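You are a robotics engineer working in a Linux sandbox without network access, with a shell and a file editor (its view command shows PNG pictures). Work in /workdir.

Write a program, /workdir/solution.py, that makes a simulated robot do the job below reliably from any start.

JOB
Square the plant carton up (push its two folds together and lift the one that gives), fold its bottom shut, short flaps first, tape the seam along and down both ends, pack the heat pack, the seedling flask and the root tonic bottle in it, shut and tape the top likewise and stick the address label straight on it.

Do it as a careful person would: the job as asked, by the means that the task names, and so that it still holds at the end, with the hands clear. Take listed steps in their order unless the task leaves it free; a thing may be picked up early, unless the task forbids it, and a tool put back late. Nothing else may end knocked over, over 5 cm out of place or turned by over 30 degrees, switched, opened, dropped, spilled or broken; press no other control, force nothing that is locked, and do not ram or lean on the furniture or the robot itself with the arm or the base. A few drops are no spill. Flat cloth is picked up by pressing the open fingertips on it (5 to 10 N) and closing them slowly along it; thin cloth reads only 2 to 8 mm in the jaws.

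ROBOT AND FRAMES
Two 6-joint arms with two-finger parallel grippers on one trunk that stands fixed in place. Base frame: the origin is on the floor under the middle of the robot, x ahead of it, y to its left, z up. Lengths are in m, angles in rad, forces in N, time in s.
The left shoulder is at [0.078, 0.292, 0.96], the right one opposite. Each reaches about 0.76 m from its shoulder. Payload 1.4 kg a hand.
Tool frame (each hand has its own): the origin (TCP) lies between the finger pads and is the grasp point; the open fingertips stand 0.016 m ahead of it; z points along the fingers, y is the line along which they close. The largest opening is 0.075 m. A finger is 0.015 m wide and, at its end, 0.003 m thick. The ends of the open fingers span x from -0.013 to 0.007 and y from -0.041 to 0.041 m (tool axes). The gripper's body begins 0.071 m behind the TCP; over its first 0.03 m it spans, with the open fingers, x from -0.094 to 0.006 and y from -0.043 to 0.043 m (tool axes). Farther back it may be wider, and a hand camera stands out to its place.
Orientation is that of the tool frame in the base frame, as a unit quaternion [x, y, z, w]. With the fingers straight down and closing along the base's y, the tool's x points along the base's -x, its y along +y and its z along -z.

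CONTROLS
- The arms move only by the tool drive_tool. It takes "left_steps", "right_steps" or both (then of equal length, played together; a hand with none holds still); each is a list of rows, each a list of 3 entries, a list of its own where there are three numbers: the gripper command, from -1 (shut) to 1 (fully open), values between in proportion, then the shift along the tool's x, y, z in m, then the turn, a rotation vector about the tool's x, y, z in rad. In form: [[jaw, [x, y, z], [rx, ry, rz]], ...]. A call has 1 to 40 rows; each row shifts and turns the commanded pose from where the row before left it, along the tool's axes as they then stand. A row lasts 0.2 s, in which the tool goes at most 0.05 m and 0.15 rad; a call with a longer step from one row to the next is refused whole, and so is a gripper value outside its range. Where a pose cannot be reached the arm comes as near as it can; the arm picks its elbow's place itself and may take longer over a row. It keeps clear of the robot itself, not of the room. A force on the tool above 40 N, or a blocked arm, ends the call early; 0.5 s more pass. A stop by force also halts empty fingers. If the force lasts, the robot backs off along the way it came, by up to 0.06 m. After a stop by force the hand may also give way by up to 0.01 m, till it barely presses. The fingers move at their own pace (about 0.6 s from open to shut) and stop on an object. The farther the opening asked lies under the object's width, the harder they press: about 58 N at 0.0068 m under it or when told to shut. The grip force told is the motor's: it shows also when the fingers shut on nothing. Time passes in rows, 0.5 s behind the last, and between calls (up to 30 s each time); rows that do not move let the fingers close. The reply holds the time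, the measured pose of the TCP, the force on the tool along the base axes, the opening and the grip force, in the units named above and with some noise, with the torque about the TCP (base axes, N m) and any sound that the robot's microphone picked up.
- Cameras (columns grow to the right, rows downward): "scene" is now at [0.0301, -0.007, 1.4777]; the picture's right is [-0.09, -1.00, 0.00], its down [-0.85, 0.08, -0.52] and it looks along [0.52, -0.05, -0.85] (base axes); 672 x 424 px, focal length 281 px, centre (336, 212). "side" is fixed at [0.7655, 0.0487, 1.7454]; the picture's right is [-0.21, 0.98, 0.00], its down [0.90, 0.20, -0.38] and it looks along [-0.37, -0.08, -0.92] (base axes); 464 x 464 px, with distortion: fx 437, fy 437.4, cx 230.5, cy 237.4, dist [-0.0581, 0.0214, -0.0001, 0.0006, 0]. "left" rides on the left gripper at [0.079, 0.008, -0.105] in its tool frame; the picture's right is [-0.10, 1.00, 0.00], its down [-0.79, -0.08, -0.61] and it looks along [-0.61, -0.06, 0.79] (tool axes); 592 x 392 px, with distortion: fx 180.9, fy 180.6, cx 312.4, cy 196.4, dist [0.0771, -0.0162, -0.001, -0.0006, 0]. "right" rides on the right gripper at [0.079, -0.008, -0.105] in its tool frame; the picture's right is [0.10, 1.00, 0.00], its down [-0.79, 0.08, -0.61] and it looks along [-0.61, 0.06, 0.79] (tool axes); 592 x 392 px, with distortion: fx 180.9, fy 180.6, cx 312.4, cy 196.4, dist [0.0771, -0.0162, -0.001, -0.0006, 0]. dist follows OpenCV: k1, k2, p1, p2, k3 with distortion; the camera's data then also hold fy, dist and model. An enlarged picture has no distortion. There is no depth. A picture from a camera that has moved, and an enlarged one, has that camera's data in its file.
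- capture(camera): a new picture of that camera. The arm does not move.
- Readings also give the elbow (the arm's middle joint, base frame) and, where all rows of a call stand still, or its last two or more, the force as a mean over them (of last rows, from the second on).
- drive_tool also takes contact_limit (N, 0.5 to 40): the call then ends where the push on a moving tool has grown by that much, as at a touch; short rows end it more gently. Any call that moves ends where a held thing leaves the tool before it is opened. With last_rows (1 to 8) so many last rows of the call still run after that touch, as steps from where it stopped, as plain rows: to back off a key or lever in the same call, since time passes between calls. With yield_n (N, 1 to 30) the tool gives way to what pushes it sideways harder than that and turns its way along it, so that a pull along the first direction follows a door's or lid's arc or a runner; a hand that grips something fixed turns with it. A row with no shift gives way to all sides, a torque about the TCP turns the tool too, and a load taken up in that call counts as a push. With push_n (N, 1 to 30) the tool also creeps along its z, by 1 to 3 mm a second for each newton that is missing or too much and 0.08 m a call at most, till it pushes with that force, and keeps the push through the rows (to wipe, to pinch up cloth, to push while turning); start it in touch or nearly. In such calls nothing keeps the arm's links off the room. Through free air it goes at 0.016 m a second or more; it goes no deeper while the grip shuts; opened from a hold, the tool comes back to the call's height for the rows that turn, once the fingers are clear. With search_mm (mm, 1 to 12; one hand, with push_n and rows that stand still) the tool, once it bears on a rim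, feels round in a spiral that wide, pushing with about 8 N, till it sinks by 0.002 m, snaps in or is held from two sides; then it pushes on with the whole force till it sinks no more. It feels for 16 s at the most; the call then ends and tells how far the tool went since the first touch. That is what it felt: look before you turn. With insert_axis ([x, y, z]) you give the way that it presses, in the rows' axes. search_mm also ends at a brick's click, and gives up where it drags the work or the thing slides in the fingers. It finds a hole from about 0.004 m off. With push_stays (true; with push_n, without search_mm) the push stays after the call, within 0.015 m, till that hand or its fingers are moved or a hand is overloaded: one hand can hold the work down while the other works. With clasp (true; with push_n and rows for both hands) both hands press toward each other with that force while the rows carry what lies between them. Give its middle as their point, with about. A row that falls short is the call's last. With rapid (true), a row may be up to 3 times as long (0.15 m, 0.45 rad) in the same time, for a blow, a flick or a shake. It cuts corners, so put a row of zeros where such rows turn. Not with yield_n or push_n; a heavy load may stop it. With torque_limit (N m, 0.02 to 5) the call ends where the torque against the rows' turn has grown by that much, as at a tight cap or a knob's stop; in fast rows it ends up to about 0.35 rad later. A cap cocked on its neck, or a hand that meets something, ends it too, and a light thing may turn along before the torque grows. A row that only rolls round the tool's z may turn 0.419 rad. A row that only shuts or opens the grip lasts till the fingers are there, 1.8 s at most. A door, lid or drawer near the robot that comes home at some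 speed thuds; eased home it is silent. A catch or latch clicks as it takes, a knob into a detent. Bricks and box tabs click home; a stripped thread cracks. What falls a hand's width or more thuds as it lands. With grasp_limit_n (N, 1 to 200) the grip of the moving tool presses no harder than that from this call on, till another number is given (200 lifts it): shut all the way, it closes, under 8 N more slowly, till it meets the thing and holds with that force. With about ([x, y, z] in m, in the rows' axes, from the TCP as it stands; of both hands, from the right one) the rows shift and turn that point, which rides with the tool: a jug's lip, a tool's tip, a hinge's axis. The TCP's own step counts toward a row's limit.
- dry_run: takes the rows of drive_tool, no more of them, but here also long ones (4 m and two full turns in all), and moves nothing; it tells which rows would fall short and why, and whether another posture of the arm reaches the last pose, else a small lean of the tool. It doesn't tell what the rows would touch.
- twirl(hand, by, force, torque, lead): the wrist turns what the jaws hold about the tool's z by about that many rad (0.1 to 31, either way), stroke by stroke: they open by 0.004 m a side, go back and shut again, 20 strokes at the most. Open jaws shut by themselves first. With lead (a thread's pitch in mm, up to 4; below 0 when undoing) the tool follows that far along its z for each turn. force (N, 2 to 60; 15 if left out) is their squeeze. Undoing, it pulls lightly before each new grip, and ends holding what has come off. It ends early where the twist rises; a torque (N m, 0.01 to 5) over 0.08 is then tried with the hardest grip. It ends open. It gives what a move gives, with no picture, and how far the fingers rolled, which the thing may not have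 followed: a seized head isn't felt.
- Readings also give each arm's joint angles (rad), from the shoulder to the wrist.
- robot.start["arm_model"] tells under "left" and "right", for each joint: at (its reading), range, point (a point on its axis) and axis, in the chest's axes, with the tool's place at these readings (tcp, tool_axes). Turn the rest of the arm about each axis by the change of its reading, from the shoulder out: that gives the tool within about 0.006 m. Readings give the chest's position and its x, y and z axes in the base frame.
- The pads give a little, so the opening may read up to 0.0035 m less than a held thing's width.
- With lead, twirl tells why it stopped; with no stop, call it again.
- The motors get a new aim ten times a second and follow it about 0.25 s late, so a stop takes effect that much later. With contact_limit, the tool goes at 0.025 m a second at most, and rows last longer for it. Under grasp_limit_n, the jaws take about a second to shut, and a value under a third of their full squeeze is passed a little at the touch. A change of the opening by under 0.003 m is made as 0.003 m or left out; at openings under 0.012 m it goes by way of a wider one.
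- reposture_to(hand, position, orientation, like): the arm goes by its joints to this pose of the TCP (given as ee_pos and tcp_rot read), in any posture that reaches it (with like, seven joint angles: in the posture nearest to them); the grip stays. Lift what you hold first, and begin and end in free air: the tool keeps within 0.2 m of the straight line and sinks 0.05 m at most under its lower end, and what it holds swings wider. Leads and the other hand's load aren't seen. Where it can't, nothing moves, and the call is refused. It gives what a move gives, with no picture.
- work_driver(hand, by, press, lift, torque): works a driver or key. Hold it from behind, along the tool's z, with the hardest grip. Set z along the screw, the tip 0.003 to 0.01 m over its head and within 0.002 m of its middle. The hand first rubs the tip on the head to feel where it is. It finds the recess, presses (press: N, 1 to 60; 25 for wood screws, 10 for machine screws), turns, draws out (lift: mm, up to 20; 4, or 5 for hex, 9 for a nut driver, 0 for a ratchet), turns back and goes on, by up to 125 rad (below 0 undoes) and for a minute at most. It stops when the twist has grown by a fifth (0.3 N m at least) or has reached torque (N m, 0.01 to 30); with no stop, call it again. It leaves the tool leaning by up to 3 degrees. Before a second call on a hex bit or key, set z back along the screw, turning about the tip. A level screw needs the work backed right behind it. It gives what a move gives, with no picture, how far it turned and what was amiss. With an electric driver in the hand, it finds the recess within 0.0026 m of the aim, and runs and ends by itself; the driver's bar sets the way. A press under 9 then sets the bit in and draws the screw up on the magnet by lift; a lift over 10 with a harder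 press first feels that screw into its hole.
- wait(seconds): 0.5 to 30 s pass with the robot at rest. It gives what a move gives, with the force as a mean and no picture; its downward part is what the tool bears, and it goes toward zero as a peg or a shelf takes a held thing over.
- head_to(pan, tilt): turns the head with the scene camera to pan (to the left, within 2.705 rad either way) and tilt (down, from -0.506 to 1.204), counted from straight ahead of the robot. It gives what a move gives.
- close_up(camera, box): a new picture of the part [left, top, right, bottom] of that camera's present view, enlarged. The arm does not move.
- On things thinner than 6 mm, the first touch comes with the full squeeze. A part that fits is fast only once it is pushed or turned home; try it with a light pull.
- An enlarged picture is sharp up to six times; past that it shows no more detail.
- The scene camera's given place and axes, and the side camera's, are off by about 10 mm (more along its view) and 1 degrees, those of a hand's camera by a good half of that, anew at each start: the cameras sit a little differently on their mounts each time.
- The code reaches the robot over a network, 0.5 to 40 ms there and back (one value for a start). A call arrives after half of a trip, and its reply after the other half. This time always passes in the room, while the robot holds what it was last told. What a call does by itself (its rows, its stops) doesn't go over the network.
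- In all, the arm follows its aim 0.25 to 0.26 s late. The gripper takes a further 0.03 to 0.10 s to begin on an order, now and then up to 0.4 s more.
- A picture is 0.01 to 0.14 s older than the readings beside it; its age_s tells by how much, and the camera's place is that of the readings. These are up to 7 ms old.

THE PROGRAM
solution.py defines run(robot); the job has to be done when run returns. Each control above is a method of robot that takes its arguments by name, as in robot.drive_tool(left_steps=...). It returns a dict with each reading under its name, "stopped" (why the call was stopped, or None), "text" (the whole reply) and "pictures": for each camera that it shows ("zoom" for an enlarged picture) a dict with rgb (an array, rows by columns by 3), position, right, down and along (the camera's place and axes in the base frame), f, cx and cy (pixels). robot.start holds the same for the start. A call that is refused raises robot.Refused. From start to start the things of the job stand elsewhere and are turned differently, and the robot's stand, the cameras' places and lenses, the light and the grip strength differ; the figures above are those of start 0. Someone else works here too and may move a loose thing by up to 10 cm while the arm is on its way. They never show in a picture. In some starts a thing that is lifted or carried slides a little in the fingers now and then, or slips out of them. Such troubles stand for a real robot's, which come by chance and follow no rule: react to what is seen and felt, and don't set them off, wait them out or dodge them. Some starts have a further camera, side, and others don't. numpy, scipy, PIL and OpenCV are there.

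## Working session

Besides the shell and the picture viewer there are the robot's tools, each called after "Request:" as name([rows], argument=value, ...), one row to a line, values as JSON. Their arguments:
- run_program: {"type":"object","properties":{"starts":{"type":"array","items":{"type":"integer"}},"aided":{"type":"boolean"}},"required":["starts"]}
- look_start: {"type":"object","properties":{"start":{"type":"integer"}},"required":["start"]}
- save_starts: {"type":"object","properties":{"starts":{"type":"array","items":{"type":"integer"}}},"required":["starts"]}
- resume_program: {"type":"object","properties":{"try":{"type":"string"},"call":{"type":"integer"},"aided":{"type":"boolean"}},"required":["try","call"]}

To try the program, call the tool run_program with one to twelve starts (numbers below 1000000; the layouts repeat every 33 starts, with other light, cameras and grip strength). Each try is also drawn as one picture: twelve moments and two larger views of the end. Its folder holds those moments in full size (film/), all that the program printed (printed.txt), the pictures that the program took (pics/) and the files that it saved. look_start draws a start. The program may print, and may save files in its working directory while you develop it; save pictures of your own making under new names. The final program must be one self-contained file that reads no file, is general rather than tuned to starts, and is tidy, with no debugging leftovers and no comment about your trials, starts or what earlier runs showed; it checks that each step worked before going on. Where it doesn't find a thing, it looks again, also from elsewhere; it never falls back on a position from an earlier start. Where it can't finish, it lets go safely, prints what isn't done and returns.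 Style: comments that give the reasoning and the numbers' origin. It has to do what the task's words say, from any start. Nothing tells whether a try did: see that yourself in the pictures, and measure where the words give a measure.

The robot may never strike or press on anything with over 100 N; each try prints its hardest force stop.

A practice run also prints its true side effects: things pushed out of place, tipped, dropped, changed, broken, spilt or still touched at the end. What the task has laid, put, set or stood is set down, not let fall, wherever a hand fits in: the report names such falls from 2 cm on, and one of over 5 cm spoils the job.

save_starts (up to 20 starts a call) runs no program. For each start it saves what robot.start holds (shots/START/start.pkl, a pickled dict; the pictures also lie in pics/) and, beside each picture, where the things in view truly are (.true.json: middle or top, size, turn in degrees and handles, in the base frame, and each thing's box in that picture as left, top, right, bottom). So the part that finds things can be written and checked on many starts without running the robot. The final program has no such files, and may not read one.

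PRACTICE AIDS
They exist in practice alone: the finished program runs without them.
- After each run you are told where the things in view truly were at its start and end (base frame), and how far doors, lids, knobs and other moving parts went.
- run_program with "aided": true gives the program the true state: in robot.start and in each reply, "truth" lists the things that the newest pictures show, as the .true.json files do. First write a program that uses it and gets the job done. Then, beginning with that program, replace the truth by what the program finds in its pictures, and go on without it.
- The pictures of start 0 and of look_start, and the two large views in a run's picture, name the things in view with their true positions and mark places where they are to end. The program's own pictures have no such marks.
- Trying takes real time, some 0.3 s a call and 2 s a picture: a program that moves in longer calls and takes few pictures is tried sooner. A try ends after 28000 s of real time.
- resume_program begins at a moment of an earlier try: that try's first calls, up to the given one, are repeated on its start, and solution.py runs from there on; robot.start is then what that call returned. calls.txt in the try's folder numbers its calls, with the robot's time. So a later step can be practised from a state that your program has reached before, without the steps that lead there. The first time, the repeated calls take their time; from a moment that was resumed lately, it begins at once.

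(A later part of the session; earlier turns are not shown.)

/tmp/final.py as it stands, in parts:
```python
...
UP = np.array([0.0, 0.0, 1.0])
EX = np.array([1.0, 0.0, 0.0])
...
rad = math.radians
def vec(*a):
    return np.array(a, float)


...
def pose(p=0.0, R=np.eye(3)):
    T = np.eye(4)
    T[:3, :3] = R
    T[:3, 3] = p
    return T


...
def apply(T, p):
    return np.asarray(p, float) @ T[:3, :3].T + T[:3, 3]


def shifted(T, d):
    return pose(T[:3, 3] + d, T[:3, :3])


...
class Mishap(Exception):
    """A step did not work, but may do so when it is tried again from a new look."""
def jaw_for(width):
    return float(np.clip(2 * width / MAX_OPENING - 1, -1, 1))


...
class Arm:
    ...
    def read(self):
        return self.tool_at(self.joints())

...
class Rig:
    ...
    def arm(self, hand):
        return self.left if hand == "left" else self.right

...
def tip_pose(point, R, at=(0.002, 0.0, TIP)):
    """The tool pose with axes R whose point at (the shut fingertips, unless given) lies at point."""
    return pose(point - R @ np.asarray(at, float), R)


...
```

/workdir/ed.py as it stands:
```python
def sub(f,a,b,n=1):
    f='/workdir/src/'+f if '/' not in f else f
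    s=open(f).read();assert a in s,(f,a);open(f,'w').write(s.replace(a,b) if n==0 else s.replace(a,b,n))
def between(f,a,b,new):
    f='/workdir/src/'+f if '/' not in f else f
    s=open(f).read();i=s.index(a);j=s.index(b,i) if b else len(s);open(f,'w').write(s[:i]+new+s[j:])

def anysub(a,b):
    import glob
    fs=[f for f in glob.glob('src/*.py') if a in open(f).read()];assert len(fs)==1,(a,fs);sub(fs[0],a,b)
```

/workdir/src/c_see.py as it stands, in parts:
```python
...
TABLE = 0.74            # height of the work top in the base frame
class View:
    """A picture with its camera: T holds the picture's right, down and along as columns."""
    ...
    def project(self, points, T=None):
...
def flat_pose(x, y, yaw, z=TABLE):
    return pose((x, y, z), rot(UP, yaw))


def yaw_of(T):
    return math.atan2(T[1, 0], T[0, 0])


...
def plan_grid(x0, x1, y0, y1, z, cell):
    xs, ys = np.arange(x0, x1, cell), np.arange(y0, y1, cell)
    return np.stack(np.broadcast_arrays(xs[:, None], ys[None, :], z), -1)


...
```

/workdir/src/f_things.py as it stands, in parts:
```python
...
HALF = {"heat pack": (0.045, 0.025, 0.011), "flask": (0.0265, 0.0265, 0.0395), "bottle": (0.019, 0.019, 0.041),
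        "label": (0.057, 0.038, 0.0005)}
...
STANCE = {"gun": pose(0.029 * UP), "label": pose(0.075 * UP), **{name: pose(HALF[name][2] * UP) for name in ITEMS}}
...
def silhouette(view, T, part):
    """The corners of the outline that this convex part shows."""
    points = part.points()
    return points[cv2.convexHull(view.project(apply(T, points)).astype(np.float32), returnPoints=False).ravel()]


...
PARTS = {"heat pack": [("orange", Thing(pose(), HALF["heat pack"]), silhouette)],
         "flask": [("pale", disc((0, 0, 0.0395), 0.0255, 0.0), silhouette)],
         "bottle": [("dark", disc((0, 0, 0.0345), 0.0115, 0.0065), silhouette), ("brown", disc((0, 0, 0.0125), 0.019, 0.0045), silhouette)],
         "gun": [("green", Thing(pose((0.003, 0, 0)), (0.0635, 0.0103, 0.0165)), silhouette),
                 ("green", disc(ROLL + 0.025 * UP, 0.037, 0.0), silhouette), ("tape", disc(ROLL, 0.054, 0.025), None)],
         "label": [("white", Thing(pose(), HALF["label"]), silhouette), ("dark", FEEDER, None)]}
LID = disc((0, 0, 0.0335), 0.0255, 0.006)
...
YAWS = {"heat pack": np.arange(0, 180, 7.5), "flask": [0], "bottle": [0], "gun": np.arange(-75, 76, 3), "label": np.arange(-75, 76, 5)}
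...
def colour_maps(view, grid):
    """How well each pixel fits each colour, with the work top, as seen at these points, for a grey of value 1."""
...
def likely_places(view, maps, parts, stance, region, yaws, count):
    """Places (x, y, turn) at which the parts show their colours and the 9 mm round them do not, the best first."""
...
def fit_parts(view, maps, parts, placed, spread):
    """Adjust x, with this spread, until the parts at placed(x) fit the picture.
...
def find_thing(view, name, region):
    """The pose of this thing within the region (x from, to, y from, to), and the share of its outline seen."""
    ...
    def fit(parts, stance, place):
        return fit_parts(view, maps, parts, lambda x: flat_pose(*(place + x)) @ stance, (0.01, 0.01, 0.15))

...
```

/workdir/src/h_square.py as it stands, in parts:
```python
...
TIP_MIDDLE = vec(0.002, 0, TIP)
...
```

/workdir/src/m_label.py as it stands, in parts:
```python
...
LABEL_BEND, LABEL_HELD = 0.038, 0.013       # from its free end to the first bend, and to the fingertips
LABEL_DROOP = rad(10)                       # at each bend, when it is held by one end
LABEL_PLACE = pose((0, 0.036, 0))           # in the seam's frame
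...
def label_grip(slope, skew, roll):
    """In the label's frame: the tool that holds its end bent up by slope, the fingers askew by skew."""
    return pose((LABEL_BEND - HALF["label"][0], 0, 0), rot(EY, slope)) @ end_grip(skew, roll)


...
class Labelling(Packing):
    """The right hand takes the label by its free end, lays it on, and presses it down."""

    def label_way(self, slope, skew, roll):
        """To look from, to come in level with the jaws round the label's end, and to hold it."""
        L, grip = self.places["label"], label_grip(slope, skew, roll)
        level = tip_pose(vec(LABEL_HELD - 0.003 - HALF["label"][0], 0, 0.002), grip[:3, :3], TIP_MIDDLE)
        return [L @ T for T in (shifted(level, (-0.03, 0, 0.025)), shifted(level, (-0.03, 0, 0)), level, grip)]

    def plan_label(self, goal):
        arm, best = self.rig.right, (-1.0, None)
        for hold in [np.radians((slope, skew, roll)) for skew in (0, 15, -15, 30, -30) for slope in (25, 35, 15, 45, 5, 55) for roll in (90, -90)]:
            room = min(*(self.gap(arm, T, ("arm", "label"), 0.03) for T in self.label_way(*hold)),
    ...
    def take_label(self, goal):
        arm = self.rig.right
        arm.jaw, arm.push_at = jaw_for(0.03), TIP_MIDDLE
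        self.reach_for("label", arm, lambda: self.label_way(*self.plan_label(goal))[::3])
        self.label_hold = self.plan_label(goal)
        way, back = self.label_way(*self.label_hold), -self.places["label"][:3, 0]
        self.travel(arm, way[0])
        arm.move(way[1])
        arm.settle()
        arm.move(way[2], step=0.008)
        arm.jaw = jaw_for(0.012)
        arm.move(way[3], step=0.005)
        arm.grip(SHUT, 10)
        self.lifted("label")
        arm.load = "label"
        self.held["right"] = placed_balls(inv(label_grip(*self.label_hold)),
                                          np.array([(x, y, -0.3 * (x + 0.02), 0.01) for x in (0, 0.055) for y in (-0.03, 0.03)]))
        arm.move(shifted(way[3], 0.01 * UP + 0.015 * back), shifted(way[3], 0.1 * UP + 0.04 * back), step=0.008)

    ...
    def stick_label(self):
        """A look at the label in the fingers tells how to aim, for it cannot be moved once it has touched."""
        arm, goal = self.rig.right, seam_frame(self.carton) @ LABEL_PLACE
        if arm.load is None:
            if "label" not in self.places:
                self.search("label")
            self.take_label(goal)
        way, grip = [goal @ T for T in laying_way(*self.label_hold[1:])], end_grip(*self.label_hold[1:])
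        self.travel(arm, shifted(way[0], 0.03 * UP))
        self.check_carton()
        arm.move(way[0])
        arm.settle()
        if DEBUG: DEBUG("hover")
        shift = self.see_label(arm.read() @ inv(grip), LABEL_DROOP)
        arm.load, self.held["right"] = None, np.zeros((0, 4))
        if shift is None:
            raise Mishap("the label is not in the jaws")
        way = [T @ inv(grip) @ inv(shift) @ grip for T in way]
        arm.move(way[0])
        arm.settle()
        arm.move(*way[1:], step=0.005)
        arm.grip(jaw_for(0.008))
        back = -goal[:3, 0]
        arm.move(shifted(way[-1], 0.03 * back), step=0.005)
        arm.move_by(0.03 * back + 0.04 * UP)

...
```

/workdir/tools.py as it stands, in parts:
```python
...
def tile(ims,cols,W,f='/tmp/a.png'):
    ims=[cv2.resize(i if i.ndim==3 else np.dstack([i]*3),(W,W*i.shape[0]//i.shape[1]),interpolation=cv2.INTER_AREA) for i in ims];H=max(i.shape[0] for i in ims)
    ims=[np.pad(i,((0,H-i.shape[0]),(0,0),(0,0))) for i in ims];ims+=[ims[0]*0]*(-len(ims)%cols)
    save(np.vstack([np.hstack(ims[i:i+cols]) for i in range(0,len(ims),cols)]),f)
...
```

```bash
cd /workdir && cat src/f_things.py
```

```text
# ------------------------------------------------------------ the other things
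# Each is known by a few parts of one colour, given in its own frame; sizes and colours were measured in
# enlarged pictures. The gun's frame lies in its handle: x toward the roller, y toward the side of the roll.

HALF = {"heat pack": (0.045, 0.025, 0.011), "flask": (0.0265, 0.0265, 0.0395), "bottle": (0.019, 0.019, 0.041),
        "label": (0.057, 0.038, 0.0005)}
ITEMS = ("flask", "bottle", "heat pack")
SEEN = 0.6              # the share of a thing's outline that must show
ROLL = vec(0.130, 0.027, 0)
FEEDER = Thing(pose((0.026, 0, -0.0375)), (0.059, 0.06, 0.0375))        # in the label's frame, whose -x end overhangs
# Each thing's frame over a level one on the work top: as it should stand, and as an item lies that has fallen over.
STANCE = {"gun": pose(0.029 * UP), "label": pose(0.075 * UP), **{name: pose(HALF[name][2] * UP) for name in ITEMS}}
FALLEN = {name: pose(HALF[name][1] * UP, rot(EX if name == "heat pack" else EY, math.pi / 2)) for name in ITEMS}


def disc(middle, radius, half_height):
    return Thing(pose(middle), (radius, radius, half_height), True)


def silhouette(view, T, part):
    """The corners of the outline that this convex part shows."""
    points = part.points()
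    return points[cv2.convexHull(view.project(apply(T, points)).astype(np.float32), returnPoints=False).ravel()]


def band(view, T, part):
    """The outline of what shows of a cylinder's side."""
    facing = math.atan2(*apply(inv(T @ part.T), view.T[:3, 3] + 0.2 * UP)[1::-1])
    return apply(part.T, np.array([(math.cos(a), math.sin(a), z) for z in (1, -1) for a in facing + z * np.linspace(-1, 1, 7)]) * part.half)


# (colour, shape, its outline if that is sharp enough to measure by)
PARTS = {"heat pack": [("orange", Thing(pose(), HALF["heat pack"]), silhouette)],
         "flask": [("pale", disc((0, 0, 0.0395), 0.0255, 0.0), silhouette)],
         "bottle": [("dark", disc((0, 0, 0.0345), 0.0115, 0.0065), silhouette), ("brown", disc((0, 0, 0.0125), 0.019, 0.0045), silhouette)],
         "gun": [("green", Thing(pose((0.003, 0, 0)), (0.0635, 0.0103, 0.0165)), silhouette),
                 ("green", disc(ROLL + 0.025 * UP, 0.037, 0.0), silhouette), ("tape", disc(ROLL, 0.054, 0.025), None)],
         "label": [("white", Thing(pose(), HALF["label"]), silhouette), ("dark", FEEDER, None)]}
LID = disc((0, 0, 0.0335), 0.0255, 0.006)
# The parts of a fallen item, and the least score and share by which it stands out from the other things.
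FALLEN_PARTS = {"heat pack": (PARTS["heat pack"], 0.6, 0.7),
                "flask": ([("pale", LID, band), ("leaf", disc((0, 0, -0.004), 0.014, 0.012), None)], 1.08, 0.42),
                "bottle": ([PARTS["bottle"][0], ("brown", disc((0, 0, -0.01), 0.019, 0.031), silhouette)], 0.75, 0.67)}
YAWS = {"heat pack": np.arange(0, 180, 7.5), "flask": [0], "bottle": [0], "gun": np.arange(-75, 76, 3), "label": np.arange(-75, 76, 5)}


def has_fallen(T):
    return T[2, 2] < 0.5


def shape_of(name, T):
    """A box or cylinder round the whole thing."""
    if name == "gun":
        return Thing(T @ pose((0.0945, 0.018, 0)), (0.154, 0.063, 0.029))
    return Thing(T, HALF[name], name in ("flask", "bottle"))


def ramp(value, off, on):
    return np.clip((value - off) / (on - off), 0, 1)


def colour_maps(view, grid):
    """How well each pixel fits each colour, with the work top, as seen at these points, for a grey of value 1."""
    rgb = blur(view.rgb.astype(np.float32), 0.7) + 1
    seen = view.sample(rgb, grid).reshape(-1, 3)
    seen = seen[seen.min(1) > 0.72 * seen.max(1) + 0.5]
    if len(seen) < 30:
        seen = rgb.reshape(-1, 3)
    rgb = rgb / np.median(seen[seen[:, 1] >= 0.55 * np.percentile(seen[:, 1], 70)], 0)
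    h, s, v = cv2.split(cv2.cvtColor(rgb, cv2.COLOR_RGB2HSV))
    stroke = np.ones((int(0.003 * view.scale(grid.mean((0, 1)))) * 2 + 1,) * 2)       # as wide as print, which is wiped out
    return {"orange": ramp(h, 29.5, 26.5) * ramp(s, 0.5, 0.7) * ramp(v, 0.35, 0.5),
            "white": cv2.morphologyEx(ramp(rgb.min(2), 0.95, 1.35), cv2.MORPH_CLOSE, stroke),
            "pale": np.log(np.clip(rgb.min(2), 0.7, 2.5)) * 2,
            "dark": ramp(v, 0.8, 0.55) * ramp(s * v, 0.16, 0.08),
            "brown": ramp(h, 34, 27) * ramp(s * v, 0.07, 0.14) * ramp(v, 0.95, 0.7),
            "green": ramp(np.abs(h - 140), 45, 25) * ramp(s, 0.1, 0.22),
            "leaf": 2 * ramp(np.abs(h - 112), 32, 22) * ramp(s, 0.035, 0.08) * ramp(v, 1.1, 0.95),     # sparse, so they count twice
            "tape": ramp(np.abs(h - 29), 12, 7) * ramp(s, 0.5, 0.6)}


def likely_places(view, maps, parts, stance, region, yaws, count):
    """Places (x, y, turn) at which the parts show their colours and the 9 mm round them do not, the best first."""
    cell, shapes = 0.003, [apply(stance, part.points()) for _, part, _ in parts]
    n = math.ceil(max(np.linalg.norm(p[:, :2], axis=1).max() + np.ptp(p[:, 2]) / 3 for p in shapes) / cell) + 3
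    grid = plan_grid(*(np.asarray(region) + n * cell * vec(-1, 1, -1, 1)), TABLE, cell)
    middle, scores = grid.mean((0, 1)), np.zeros((len(yaws), len(grid) - 2 * n, grid.shape[1] - 2 * n), np.float32)
    sight = (middle - view.T[:3, 3]) / (TABLE - view.T[2, 3])
    for (colour, part, outline), points in zip(parts, shapes):
        height = points[:, 2].mean()
        plan = view.sample(maps[colour], grid + height * UP)
        for score, yaw in zip(scores, yaws):
            T = flat_pose(*middle[:2], yaw) @ stance
            ring = apply(T, (outline or silhouette)(view, T, part)) - middle
            ring -= np.outer(ring[:, 2] - height, sight)       # as it appears on the part's own level, drawn three times as fine
            inside = cv2.fillPoly(np.zeros((6 * n + 3,) * 2), [np.rint(3 * (ring[:, 1::-1] / cell + n) + 1).astype(np.int32)], 1)
            rim = cv2.dilate(inside, cv2.getStructuringElement(cv2.MORPH_ELLIPSE, (19, 19))) - inside
            kernel = 9 * cv2.resize(inside / inside.sum() - rim / rim.sum(), (2 * n + 1,) * 2, interpolation=cv2.INTER_AREA)
            score += cv2.filter2D(plan, -1, kernel)[n:-n, n:-n]
    best, score, grid, places = scores.argmax(0), scores.max(0), grid[n:-n, n:-n, :2], []
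    for _ in range(count):
        at = np.unravel_index(np.argmax(score), score.shape)
        places.append((vec(*grid[at], yaws[best[at]]), score[at]))
        score[np.linalg.norm(grid - grid[at], axis=2) < 0.012] = -9
    return places


def fit_parts(view, maps, parts, placed, spread):
    """Adjust x, with this spread, until the parts at placed(x) fit the picture.

    Returns the pose and the share of the outline that the picture bears out.
    """
    x = np.zeros(len(spread))
    for reach in (0.006, 0.003, 0.0015):
        T, seen = placed(x), []
        scale = view.scale(T[:3, 3])
        for colour, part, outline in parts:
            if outline:
                ring = outline(view, T, part)
                points, tangents, inward = along_edges([(a, b, unit(part.T[:3, 3] - (a + b) / 2)) for a, b in zip(ring, np.roll(ring, 1, 0))
                                                        if np.linalg.norm(a - b) > 0.002], 0.003)
                ok, found, normal = find_edges(view, blur(maps[colour], 0.7), apply(T, points), tangents @ T[:3, :3].T,
                                               inward @ T[:3, :3].T, max(1.5, reach * scale), 0.2)
                seen.append((points, found, normal, ok))
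        points, found, normal, ok = map(np.concatenate, zip(*seen))
        x = robust_fit(lambda x: np.sum((view.project(apply(placed(x), points)) - found) * normal, 1)[ok],
                       x, spread, scale=max(0.5, reach * scale / 3))
    return placed(x), ok.mean()


def find_thing(view, name, region):
    """The pose of this thing within the region (x from, to, y from, to), and the share of its outline seen."""
    maps = colour_maps(view, plan_grid(*(np.asarray(region) + vec(-1, 1, -1, 1) * 0.03), TABLE, 0.005))

    def fit(parts, stance, place):
        return fit_parts(view, maps, parts, lambda x: flat_pose(*(place + x)) @ stance, (0.01, 0.01, 0.15))

    looks = [PARTS[name]] + [[("pale", LID, silhouette)]] * (name == "flask")      # in some lights the lid's side is as bright as its top
    fits = [max((fit(parts, STANCE[name], place) for parts in looks), key=lambda fit: fit[1])
            for place, _ in likely_places(view, maps, PARTS[name], STANCE[name], region, np.radians(YAWS[name]), 3)]
    best = max(fits, key=lambda fit: fit[1] + 0.1 * (fit is fits[0]))
    if name in FALLEN and best[1] < 0.8:
        parts, least_score, least_share = FALLEN_PARTS[name]
        (place, score), = likely_places(view, maps, parts, FALLEN[name], region, np.radians(np.arange(0, 360, 10)), 1)
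        T, share = fit(parts, FALLEN[name], place)
        note("fallen?", name, T[:2, 3], "score %.2f share %.2f" % (score, share))
        if score > least_score and share > least_share + max(0.0, best[1] - SEEN):
            return T, 0.9
    return best


def find_table(view):
    """The x of the work top's front edge, where the dark floor ends, and the y at which the wooden bench adjoins it."""
    rgb, grid = np.log(blur(view.rgb.astype(np.float32), 0.7) + 2), plan_grid(0.20, 0.46, -0.5, 0.25, TABLE, 0.004)
    light = view.sample(rgb[..., 2], grid)
    edge = grid[1 + np.argmax(np.median(light[2:] - light[:-2], 1)), 0, 0]
    grid = plan_grid(edge - 0.08, edge + 0.6, 0.25, 0.72, TABLE, 0.004)
    wood = view.sample(rgb[..., 0] - rgb[..., 2], grid)
    return edge, grid[0, 3 + np.argmax(np.median(wood[:, 6:] - wood[:, :-6], 0)), 1]
```

```bash
cd /workdir && cat src/g_look.py && cat /tmp/l3.py; ls shots | head -50 | tr '\n' ' '; ls exp | tr '\n' ' '
```

```text
# ------------------------------------------------------- keeping track of things

FOUND = {**dict.fromkeys(PARTS, SEEN), "flask": 0.8, "label": 0.8}      # at a new place: the white leaflet passes for these by 0.7
STRAY = 0.12            # a loose thing may have been moved by 0.1 m


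class Looking(Room):
    """Where the loose things are. They are looked for again before each step, and from the hand before each grip."""

    def put(self, name, T):
        self.places[name], self.things[name] = T, shape_of(name, T)
        if name == "label":
            self.things["feeder"] = Thing(T @ FEEDER.T, FEEDER.half)

    def lifted(self, name):
        del self.places[name], self.things[name]

    def close_in(self, arm, name, T):
        """The last stretch to the grip at T: after one more look, and without leaning on anything."""
        arm.settle(0.002)
        seen, share = self.look_near(name, self.places[name], arm.hand)
        note("last look", name, share, apart(seen, self.places[name])[0])
        if share > FOUND[name] and apart(seen, self.places[name])[0] > 0.015:
            self.put(name, seen)
            raise Mishap("the %s has been moved" % name)
        arm.move(T, step=0.012)
        note("close in", arm.read()[:3, 3] - T[:3, 3])
        if (T - arm.read())[:3, 3] @ T[:3, 2] > 0.009:
            raise Mishap("the fingers have met something on their way to the %s" % name)
        arm.settle()

    def pick_up(self, arm, name, grip, width, force):
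        """Shut the jaws, which stand round the thing with this grip, and see that they meet its width."""
        opening = arm.grip(SHUT, force)
        note("pick", name, opening, width)
        if not -0.006 < opening - width < 0.005:
            raise Mishap("the jaws missed the %s" % name)
        arm.load, self.taken = name, (arm.aim @ inv(grip), grip)
        self.lifted(name)

    def has_lost(self, arm):
        """Either the robot has just told so, or the jaws show it by shutting."""
        return "held thing" in (self.rig.reply["stopped"] or "") or self.rig.call("wait", seconds=1)[arm.hand + "_opening"] < 0.006

    def laid(self, arm, T):
        """What the hand held now lies at T, or under it. An item in the carton is packed, and needs no more watching."""
        name, arm.load, arm.weight, self.held[arm.hand] = arm.load, None, 0.0, np.zeros((0, 4))
        if name == "gun" or not self.is_over_carton(T):
            self.put(name, flat_pose(*T[:2, 3], yaw_of(T)) @ STANCE[name])

    def is_over_carton(self, T):
        return self.things["carton"].gap(np.array([(*T[:2, 3], TABLE + 0.05, 0)])) < 0

    def find_lost(self, name, T):
        """What slipped from the jaws over the carton may yet have bounced off it."""
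        if name not in self.places:
            found, share = self.look_near(name, flat_pose(*T[:2, 3], 0) @ STANCE[name])
            if share > 0.75 and not self.is_over_carton(found):
                self.put(name, found)

    def set_table(self, edge, bench):
        """The leaflet's foot stands 0.42 m behind the table's edge, and it leans back by 36 degrees.

        The bench's own work lies from 0.165 m behind that edge and 0.08 m to the left of the table on.
        """
        self.table_edge, self.bench_edge = edge, bench
        self.things["shirts"] = Thing(pose((edge + 0.365, bench + 0.33, TABLE + 0.02)), (0.2, 0.25, 0.02))
        self.things["leaflet"] = Thing(pose((edge + 0.415, bench - 0.46, TABLE), rot(EY, rad(36))) @ pose((0.002, 0, 0.165)),
                                       (0.002, 0.26, 0.165))

    def look_near(self, name, T, camera="scene"):
        """The thing's likeliest place near T, and the share of its outline that shows there."""
        if camera == "scene":
            view = self.eyes.close(np.vstack([corners(pose(T[:3, 3]), (STRAY, STRAY)), shape_of(name, T).points()]))
        else:
            view = self.eyes.look(camera)
        return find_thing(view, name, np.repeat(T[:2, 3], 2) + STRAY * vec(-1, 1, -1, 1))

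    def see_thing(self, name, camera="scene"):
        """Look for it near where it was. Returns how far it has moved, or None if it is not to be seen."""
        old = self.places[name]
        T, share = self.look_near(name, old, camera)
        moved = apart(old, T)[0]
        note("see", name, camera, T[:2, 3], math.degrees(yaw_of(T)), "share %.2f moved %.4f" % (share, moved))
        if share < (SEEN if moved < 0.02 else FOUND[name]):
            return None
        if name == "heat pack" and T[:3, 0] @ old[:3, 0] < 0:
            T = T @ pose(R=rot(UP, math.pi))
        self.put(name, T)
        return moved

    def search(self, name):
        """Look for it all over the table: from the head, with a closer look at each find, and failing that from each hand."""
        x0, x1, finds = self.table_edge - 0.15 * (name == "gun"), self.table_edge + 0.44, []
        for y in (-0.25, 0.1, 0.45):
            view = self.eyes.close(corners(flat_pose((x0 + x1) / 2, y, 0), ((x1 - x0) / 2 + 0.03, 0.26), 0.0, 0.08), margin=0)
            T, share = find_thing(view, name, (x0, x1, y - 0.21, y + 0.21))
            finds.append(self.look_near(name, T) if share > 0.45 else (T, share))
        for arm, y in ((self.rig.left, 0.35), (self.rig.left, 0.1), (self.rig.right, -0.2)):
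            if max(share for _, share in finds) > FOUND[name] + 0.07:
                break
            self.travel(arm, pose((0.48, y, 1.08), pointing(0, rad(55), math.pi)))
            finds.append(find_thing(self.eyes.look(arm.hand), name, (x0, x1, y - 0.25, y + 0.25)))
            self.park(arm)
        T, share = max(finds, key=lambda find: find[1])
        note("search", name, T[:2, 3], [round(float(share), 2) for _, share in finds])
        if share < FOUND[name]:
            raise Mishap("the %s is not to be seen" % name)
        self.put(name, T)

    def survey(self):
        """A thing that does not show now is hidden, and is taken to be where it was last seen.

        The head sees the bench too much from the side; what lies there is left to the hand's camera.
        """
        for name, T in list(self.places.items()):
            if T[1, 3] < self.bench_edge:
                self.see_thing(name)

    def see_from_afar(self, name, arm):
        """For a thing that does not show from near, as in the hand's own shadow."""
        if name != "gun" and self.see_thing(name) is not None:
            return
        self.travel(arm, lean_in(arm, shifted(arm.aim, 0.1 * UP)))
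        if self.see_thing(name, arm.hand) is None:
            self.park(arm)
            if self.see_thing(name) is None:
                self.search(name)

    def reach_for(self, name, arm, plan):
        """Bring the hand near the thing and look from there. plan() gives the pose to look from and the pose to grip in.

        Returns the latter, corrected by what was seen.
        """
        for _ in range(5):
            near, T = plan()
            before = self.places[name]
            self.travel(arm, near)
            arm.settle(0.003, 2)
            if self.see_thing(name, arm.hand) is None:
                self.see_from_afar(name, arm)
            if self.things[name].is_round and not (has_fallen(before) or has_fallen(self.places[name])):
                self.put(name, pose(self.places[name][:3, 3], before[:3, :3]))
            d, a = apart(before, self.places[name])
            if d < 0.012 and a < rad(8):
                if apart(arm.aim, near)[0] > 0.01:
                    self.travel(arm, near)
                return self.places[name] @ inv(before) @ T
            if d > 0.03 or has_fallen(before) != has_fallen(self.places[name]):
                raise Mishap("the %s has been moved" % name)
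        raise Mishap("the %s is not to be seen from the hand" % name)
exec(open('tools.py').read())
import pickle,glob
def lv(f):
    d,name,region,r,old,t=pickle.load(open(f,'rb'));v=View.__new__(View);v.__dict__=d;return v,name,region,r,old,t
v,name,region,r,old,t=lv('runs/151_start267/v_051_labe.pkl')
m=colour_maps(v,plan_grid(*(np.asarray(region)+vec(-1,1,-1,1)*0.03),TABLE,0.005))
for parts in (PARTS['label'],PARTS['label'][:1],PARTS['label'][1:]):
  print([(y,)+tuple(np.round([*p[0][:2],p[1]],3).tolist()) for y in(-15,30,75) for p in likely_places(v,m,parts,STANCE['label'],region,np.radians([y]),1)])
tile([np.dstack([np.uint8(255*m[k])]*3) for k in('white','dark')],2,300)
0 1 10 11 12 13 14 15 16 17 18 19 2 20 21 22 23 24 25 26 27 28 29 3 30 31 32 33 34 35 4 5 6 7 8 9 all.py b1.py b2.py b3.py b4.py bl.py blk.py blk2.py blk3.py c1.py c2.py c5.py d1.py deb.py e1.py e10.py e11.py e12.py e13.py e14.py e15.py e16.py e17.py e18.py e19.py e2.py e20.py e21.py e22.py e23.py e24.py e25.py e26.py e27.py e28.py e29.py e3.py e30.py e31.py e32.py e33.py e34.py e35.py e36.py e37.py e38.py e39.py e4.py e40.py e41.py e42.py e43.py e44.py e45.py e46.py e47.py e48.py e49.py e5.py e50.py e51.py e52.py e6.py e7.py e8.py e9.py g10.py g9.py grip.py gunkin.py h1.py h2.py h3.py h4.py k0.py k1.py k10.py k11.py k12.py k13.py k14.py k15.py k16.py k17.py k18.py k19.py k2.py k3.py k4.py k5.py k6.py k7.py k8.py k9.py l2.py lab.py m1.py p1.py p2.py pins.py r1.py rp.py saw.py t0.py tf.py to4.py tp.py v1.py v2.py v3.py v4.py 
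```

```bash
cd /workdir && grep -n "label_is_down\|label_hold" src/*.py | grep -v m_label; cat > /tmp/e.py <<'EOF'
exec(open('ed.py').read())
sub('f_things.py','''    def fit(parts, stance, place):
        return fit_parts(view, maps, parts, lambda x: flat_pose(*(place + x)) @ stance, (0.01, 0.01, 0.15))

    looks = [PARTS[name]] + [[("pale", LID, silhouette)]] * (name == "flask")      # in some lights the lid's side is as bright as its top
    fits = [max((fit(parts, STANCE[name], place) for parts in looks), key=lambda fit: fit[1])
            for place, _ in likely_places(view, maps, PARTS[name], STANCE[name], region, np.radians(YAWS[name]), 3)]
''','''    def fit(parts, stance, place):
        # A hand sees the label at a grazing angle, where an error in its own height would count twice: let the size tell the range.
        rise = 0.01 if name == "label" and np.linalg.norm(view.T[:3, 3] - (*place[:2], TABLE)) < 0.35 else 1e-5
        return fit_parts(view, maps, parts, lambda x: shifted(flat_pose(*(place + x[:3])), x[3] * UP) @ stance, (0.01, 0.01, 0.15, rise))

    places = likely_places(view, maps, PARTS[name], STANCE[name], region, np.radians(YAWS[name]), 3)
    if name == "label":         # the feeder's shadow can pass for the feeder
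        places += likely_places(view, maps, PARTS[name][:1], STANCE[name], region, np.radians(YAWS[name]), 1)
    looks = [PARTS[name]] + [[("pale", LID, silhouette)]] * (name == "flask")      # in some lights the lid's side is as bright as its top
    fits = [max((fit(parts, STANCE[name], place) for parts in looks), key=lambda fit: fit[1]) for place, _ in places]
''')
sub('m_label.py','''        """To look from, to come in level with the jaws round the label's end, and to hold it."""
        L, grip = self.places["label"], label_grip(slope, skew, roll)
        level = tip_pose(vec(LABEL_HELD - 0.003 - HALF["label"][0], 0, 0.002), grip[:3, :3], TIP_MIDDLE)
''','''        """To look from, to come in level till the lower fingertip is under the label's end, and to hold it. After a miss, deeper."""
        L, grip = self.places["label"] @ pose(0.003 * min(self.label_misses, 2) * EX), label_grip(slope, skew, roll)
        level = tip_pose(vec(LABEL_HELD + LABEL_JAWS / 2 * math.sin(slope) - HALF["label"][0], 0, 0.002), grip[:3, :3], TIP_MIDDLE)
''')
sub('m_label.py','''for T in (shifted(level, (-0.03, 0, 0.025)), shifted(level, (-0.03, 0, 0)), level, grip)]''','''for T in (shifted(level, (-0.04, 0, 0.025)), shifted(level, (-0.04, 0, 0)), level, grip)]''')
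sub('m_label.py','''arm.jaw, arm.push_at = jaw_for(0.03), TIP_MIDDLE''','''arm.jaw, arm.push_at = jaw_for(LABEL_JAWS), TIP_MIDDLE''')
sub('m_label.py','''LABEL_DROOP = rad(10)  ''','''LABEL_JAWS = 0.03                           # their opening as they come in
LABEL_DROOP = rad(10)  ''')
sub('m_label.py','''        if shift is None:
            raise Mishap("the label is not in the jaws")''','''        if shift is None:
            self.label_misses += 1
            raise Mishap("the label is not in the jaws")''')
sub('m_label.py','''lays it on, and presses it down."""
''','''lays it on, and presses it down."""

    label_misses = 0
''')
EOF
python3 /tmp/e.py; grep -n "def robust_fit" -A22 src/*.py | cut -d- -f3- ; cat src/x_job.py
```

```text
src/x_job.py:10:        self.gun_home, self.lost, self.free_up_to, self.taped, self.label_is_down = None, None, math.inf, set(), False
src/x_job.py:149:                ("press it down", self.press_label, lambda: self.label_is_down)]
src/c_see.py:109:def robust_fit(residual, x, sigma, rounds=3, scale=0.7):
    """Gauss-Newton on residual(x) in pixels with Cauchy weights; sigma is each unknown's spread about 0."""
    x, sigma = np.array(x, float), np.asarray(sigma, float)
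    for _ in range(rounds):
        r = residual(x)
        J = np.column_stack([(residual(x + e) - r) / 1e-5 for e in np.eye(len(x)) * 1e-5])
        for _ in range(4):
            w = 1 / (1 + (r / scale) ** 2) / scale ** 2
            step = -np.linalg.solve(J.T @ (J * w[:, None]) + np.diag(sigma ** -2), J.T @ (w * r) + x / sigma ** 2)
            x, r = x + step, r + J @ step
    return x


def nudged(T, x):
    """T shifted by x[:3] and turned by x[3:6] in its own axes."""
    return T @ pose(x[:3], cv2.Rodrigues(np.array(x[3:6], float))[0])


def flat_pose(x, y, yaw, z=TABLE):
    return pose((x, y, z), rot(UP, yaw))


def yaw_of(T):


# ------------------------------------------------------------- the whole job

class Job(Labelling):
    def __init__(self, robot):
        self.rig = Rig(robot)
        self.eyes = Eyes(self.rig)
        Room.__init__(self, self.rig)
        self.gun_home, self.lost, self.free_up_to, self.taped, self.label_is_down = None, None, math.inf, set(), False

    def prepare(self):
        rig = self.rig
        rig.call("head_to", pan=0.1, tilt=1.0)
        rig.play({arm: arm.arc(PARK[arm.hand]) for arm in rig.arms})
        if not any(calibrate(rig, self.eyes) for _ in range(3)):
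            raise Mishap("the cameras cannot be matched to the flat carton")
        self.set_carton(lying(flat_pose(*see_flat(self.eyes)[0]), FLAT_ANGLE))
        self.set_table(*find_table(self.eyes.look()))
        for name in PARTS:
            self.search(name)

    def draw_back(self, arm):
        """Take the push off, let go of the carton, rise clear of it and draw away from the other arm."""
        arm.restart()
        if arm.load not in (None, "label") and self.has_lost(arm):
            self.lost = (arm.load, arm.aim @ inv(self.taken[1]))
            self.laid(arm, self.lost[1])
        if apart(arm.aim, PARK[arm.hand])[0] < 0.03:
            return
        arm.move(arm.aim)
        if arm.load is None:
            arm.grip(max(arm.jaw, jaw_for(arm.opening() + 0.012)))
            arm.move(lean_in(arm, arm.aim @ pose((0, 0, -0.035))), step=0.012)
        for _ in range(10):
            is_clear = clearance(self.balls(arm), self.things.values()) > 0.02
            if is_clear and balls_gap(self.balls(arm), self.beside(arm)) > 0.07:
                break
            arm.move(lean_in(arm, shifted(arm.aim, 0.025 * (SIDE[arm.hand] * EY if is_clear else UP))))

    def let_go(self):
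        """Draw the hands back and put down what the left one holds."""
        for arm in self.rig.arms:
            self.draw_back(arm)
        self.park(self.rig.right)
        if self.rig.left.load:
            self.rig.left.confirm_told()
        if self.rig.left.load == "gun":
            self.lay_gun(*self.taken)
        elif self.rig.left.load:
            self.set_down(self.rig.left.load, *self.taken, 0.06)

    def recover(self):
        self.let_go()
        self.doubt_flaps()
        is_tube = abs(self.carton.T[2, 2]) < 0.5 and not self.taped
        self.look_round(shear=is_tube and self.carton.angle > rad(10))
        if self.lost:
            self.find_lost(*self.lost)
            self.lost = None

    def do(self, step, has_worked):
        """Every step starts from what is seen, so after a mishap it can simply be begun again."""
        mishap = None
        for _ in range(7):
            try:
                if mishap:
                    self.recover()
                if not has_worked():
                    step()
                    self.look_round()
                if has_worked():
                    return
                raise Mishap("it did not work")
            except (Mishap, self.rig.robot.Refused) as error:
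                mishap = error
                note("MISHAP", str(error)[:150])
                if DEBUG: DEBUG("mishap")
        raise mishap

    def give_up(self):
        """Leave the place as tidy as may be, with the hands clear."""
        try:
            self.let_go()
            if self.gun_home is not None and not self.gun_is_home():
                self.carry_gun(self.gun_home)
            self.park()
        except (Mishap, self.rig.robot.Refused) as error:
            print("Could not tidy up, as %s." % error)

    def gun_is_ready(self):
        G = self.places["gun"]
        return G[1, 3] > self.bench_edge and self.rig.left.margin(G @ WORK_GRIP) > 0.02

    def gun_is_home(self):
        d, a = apart(self.places["gun"], self.gun_home)
        return d < 0.025 and a < rad(12)

    def make_room(self):
        flat = self.carton.as_flat()
        y = self.flat_goal(vec(*flat[:2, 3], yaw_of(flat)))[1]
        note("room", y, self.bench_edge - y)
        self.free_up_to = min(y + FLAT_HALF[1] + 0.125, self.bench_edge - 0.16)
        if not self.clear_table(self.free_up_to):
            self.lay_flat_carton()
            if not self.clear_table(self.free_up_to):
                raise Mishap("an item cannot be reached")

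    def stand_bottom_up(self):
        if self.carton.angle < rad(80):
            self.square_up()
        self.turn_carton(0, FOLDING_SPOT)

    def tip_on_end(self):
        self.bring_carton(FOLDING_SPOT, 0.0, 0.03, rad(7))
        self.turn_carton(1, TIPPING_SPOT)

    def tape(self):
        if not self.gun_is_ready():
            self.carry_gun(self.crosswise())
        self.bring_carton(self.taping_spot(), TAPING_HEADING, 0.014, rad(4))
        self.take_gun(WORK_GRIP)
        self.raise_gun()
        self.tape_seam()
        self.lay_gun(*self.taken)

    def closing(self, end, name):
        def folded(flap):
            return self.carton.flaps[end][flap] > rad(40)

        return [("fold the %s's short flaps in" % name, self.fold_short_flaps, lambda: folded(RIGHT)),
                ("crease the %s's far flap" % name, self.crease_far_flap, lambda: folded(FRONT) or folded(BACK)),
                ("crease the %s's near flap" % name, self.crease_near_flap, lambda: folded(FRONT) and folded(BACK)),
                ("shut and tape the " + name, self.tape, lambda: end in self.taped)]

    def steps(self):
        """What is to be done, how, and the test that it has worked."""
        return [("lay the tape gun ready", lambda: self.carry_gun(self.crosswise()), self.gun_is_ready),
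                ("make room", self.make_room, lambda: not self.in_the_way(self.free_up_to)),
                ("square the carton up", self.square_up, lambda: self.carton.angle > rad(86)),
                ("stand it bottom up", self.stand_bottom_up, lambda: self.carton.T[2, 2] < -0.9),
                *self.closing(BOTTOM, "bottom"),
                ("tip it on end", self.tip_on_end, lambda: self.carton.T[2, 2] > -0.5),
                ("stand it upright", lambda: self.right_carton(self.spot(PACKING_SPOT), PACKING_HEADING), lambda: self.carton.T[2, 2] > 0.9),
                *(("pack the " + name, partial(self.pack, name), lambda name=name: name not in self.places) for name in PACKING),
                *self.closing(TOP, "top"),
                ("put the tape gun back", lambda: self.carry_gun(self.gun_home), self.gun_is_home),
                ("stick the label on", self.stick_label, lambda: self.label_on_carton() is not None),
                ("press it down", self.press_label, lambda: self.label_is_down)]
```

```bash
cd /workdir && cat > /tmp/e.py <<'EOF'
exec(open('ed.py').read())
sub('m_label.py','''lays it on, and presses it down."""

    label_misses = 0
''','''lays it on, and presses it down."""
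''')
sub('x_job.py','''        self.gun_home, self.lost, self.free_up_to, self.taped, self.label_is_down = None, None, math.inf, set(), False
''','''        self.gun_home, self.lost, self.free_up_to, self.taped = None, None, math.inf, set()
        self.label_misses, self.label_is_down = 0, False
''')
EOF
python3 /tmp/e.py; ./mk exp/lab.py; time python3 exp/l2.py | cut -c1-150 | head -24
```

```text
[ 0.4136 -0.3091] -0.27 0.78;[ 0.4133 -0.3102] -0.25 0.76;[0.7438 0.1298] 0.18 0.41;[0.7572 0.1322] 0.18 0.35;[0.5946 0.6523] 1.20 0.46;[0.5952 0.6519
135 207 804 plane  -3.7   0.9 | free  -3.7   0.9  -4.3 1.00 | held   6.3   6.0 55.15.90.
136 236 732 plane  -2.5  -1.3 | free  -2.4  -1.3  -2.4 1.00 | held   1.5   1.8 35.0.-90.
136 239 765 plane   1.4   2.7 | free   1.5   2.7  -8.1 1.00 | held   3.1   3.7 25.0.90.
136 240 834 plane   0.8   0.4 | free   0.8   0.4  -2.6 0.94 | held   2.1   5.1 25.30.90.
136 241 729 plane  -0.8  -2.6 | free  -0.7  -2.6  -1.1 1.00 | held  -2.8   2.2 35.0.90.
140 242 761 plane   0.3  -2.0 | free   0.4  -2.0  -2.4 1.00 | held   1.0  -3.7 25.0.90.
140 243 790 plane   2.4  -1.9 | free   2.5  -1.9  -2.4 1.00 | held  -0.2   2.4 25.0.90.
140 244 867 plane  -2.1  -1.0 | free  -2.0  -1.0  -2.3 1.00 | held   6.0  -0.0 25.0.90.
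140 246 121 plane   0.1  -2.6 | free   0.1  -2.6  -1.5 1.00 | held  -6.4   0.6 25.0.90.
140 248 793 plane   2.5  -0.7 | free   2.5  -0.7  -2.3 1.00 | held  -1.1  -1.3 35.0.90.
140 250 769 plane  -0.9   0.1 | free  -0.9   0.1  -1.2 1.00 | held  -1.4   0.7 25.0.90.
140 251 868 plane   4.7  -4.7 | free   4.7  -4.7  -2.7 1.00 | held  -3.8  -3.9 25.0.90.
140 252 774 plane  -0.8  -1.8 | free  -0.8  -1.8  -2.8 0.98 | held  -0.9   0.8 55.0.90.
148 253 764 plane   0.1   0.3 | free   0.1   0.3  -1.0 1.00 | held  -5.3  -0.2 25.0.90.
148 258 904 plane   1.8   0.2 | free   1.9   0.2  -6.4 1.00 | held   0.2   2.2 25.0.90.
148 259 950 plane   0.3  -1.7 | free   0.3  -1.7   0.6 1.00 | held   0.7  -4.4 25.0.90.
148 260 790 plane   4.0  -0.0 | free   4.0  -0.0  -4.8 0.98 | held   0.9  -2.2 25.0.90.
148 262 846 plane   1.9  -1.9 | free   1.9  -1.9  -1.0 1.00 | held  -2.1  -1.8 25.0.90.
151 264 56 plane  -1.0   0.0 | free  -0.9   0.0  -5.9 1.00 | held - 35.0.90.
151 269 57 plane  -5.4   4.1 | free  -5.4   4.1  -2.8 0.98 | held - 35.0.-90.
real	0m20.423s
user	0m20.433s
sys	0m0.149s
```

```bash
cd /workdir && cat > /tmp/l4.py <<'EOF'
exec(open('tools.py').read())
import pickle,glob
note=lambda *a:None
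def lv(f):
    d,name,region,r,old,t=pickle.load(open(f,'rb'));v=View.__new__(View);v.__dict__=d;return v,name,region,r,old,t
ims=[]
for f in sorted(glob.glob('runs/151_start267/v_*')):
    v,name,region,r,old,t=lv(f);r=find_thing(v,name,region);print(f[-14:],v.rgb.shape,r[0][:3,3],'%.2f %.2f'%(yaw_of(r[0]),r[1]))
    if r[1]>0.6:
        m=colour_maps(v,plan_grid(*(np.asarray(region)+vec(-1,1,-1,1)*0.03),TABLE,0.005))
        p=v.project(apply(r[0],silhouette(v,r[0],PARTS['label'][0][1])));a=np.maximum(p.min(0)-30,0).astype(int);b=(p.max(0)+30).astype(int)
        for im in (v.rgb.copy(),np.dstack([np.uint8(255*m['white'])]*3)):
            im=cv2.resize(np.ascontiguousarray(im[a[1]:b[1],a[0]:b[0]]),None,fx=2,fy=2);cv2.polylines(im,[np.int32((p-a)*2+0.5)],True,(255,0,0),1);ims.append(im)
tile(ims[:6],3,300)
EOF
python3 /tmp/l4.py; grep -n "def find_edges" -A28 src/c_see.py
```

```text
v_050_labe.pkl (424, 672, 3) [ 0.4136 -0.3091  0.815 ] -0.27 0.78
v_051_labe.pkl (424, 672, 3) [ 0.4133 -0.3102  0.815 ] -0.25 0.76
v_052_labe.pkl (424, 672, 3) [0.7438 0.1298 0.815 ] 0.18 0.41
v_053_labe.pkl (424, 672, 3) [0.7572 0.1322 0.815 ] 0.18 0.35
v_054_labe.pkl (424, 672, 3) [0.5946 0.6523 0.815 ] 1.20 0.46
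v_055_labe.pkl (424, 672, 3) [0.5952 0.6519 0.815 ] 1.24 0.33
v_057_labe.pkl (392, 592, 3) [0.7067 0.1404 0.815 ] -0.29 0.44
v_060_labe.pkl (392, 592, 3) [0.7049 0.12   0.815 ] 0.14 0.49
v_063_labe.pkl (392, 592, 3) [ 0.6986 -0.0571  0.815 ] -1.35 0.44
82:def find_edges(view, image, points, tangents, inward, reach, least, usable=None):
83-    """For each model point, the nearest strong step of the image across its edge, rising inward.
84-
85-    Returns which points found one, where (pixels), and the edge's normal in the picture.
86-    """
87-    uv = view.project(points)
88-    t = view.project(points + 1e-3 * tangents) - uv
89-    t /= np.maximum(np.linalg.norm(t, axis=1, keepdims=True), 1e-9)
90-    normal = np.column_stack([-t[:, 1], t[:, 0]])
91-    normal *= np.where(np.sum((view.project(points + 1e-3 * inward) - uv) * normal, 1) < 0, -1, 1)[:, None]
92-    s = np.arange(-reach - 1.5, reach + 1.51, 0.5)
93-    grid = (uv[:, None] + s[None, :, None] * normal[:, None]).astype(np.float32)
94-    profile = sum(cv2.remap(image, *np.moveaxis(grid + k * t[:, None].astype(np.float32), 2, 0), cv2.INTER_LINEAR)
95-                  for k in (-1, 0, 1)) / 3
96-    rise = profile[:, 4:] - profile[:, :-4]
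97-    s = s[2:-2]
98-    best = np.argmax((rise * (1 - 0.5 * (s / (reach + 0.5)) ** 2))[:, 1:-1], 1) + 1
99-    rows = np.arange(len(uv))
100-    a, b, c = rise[rows, best - 1], rise[rows, best], rise[rows, best + 1]
101-    peak = s[best] + 0.25 * np.clip((a - c) / np.minimum(a - 2 * b + c, -1e-6), -1, 1)
102-    found = uv + peak[:, None] * normal
103-    ok = (b > least) & np.all((grid[:, [0, -1]] > 1) & (grid[:, [0, -1]] < view.size - 2), (1, 2))
104-    if usable is not None:
105-        ok &= cv2.remap(usable.astype(np.uint8), *np.moveaxis(grid, 2, 0), cv2.INTER_NEAREST).min(1) > 0
106-    return ok, found, normal
107-
108-
109-def robust_fit(residual, x, sigma, rounds=3, scale=0.7):
110-    """Gauss-Newton on residual(x) in pixels with Cauchy weights; sigma is each unknown's spread about 0."""
```

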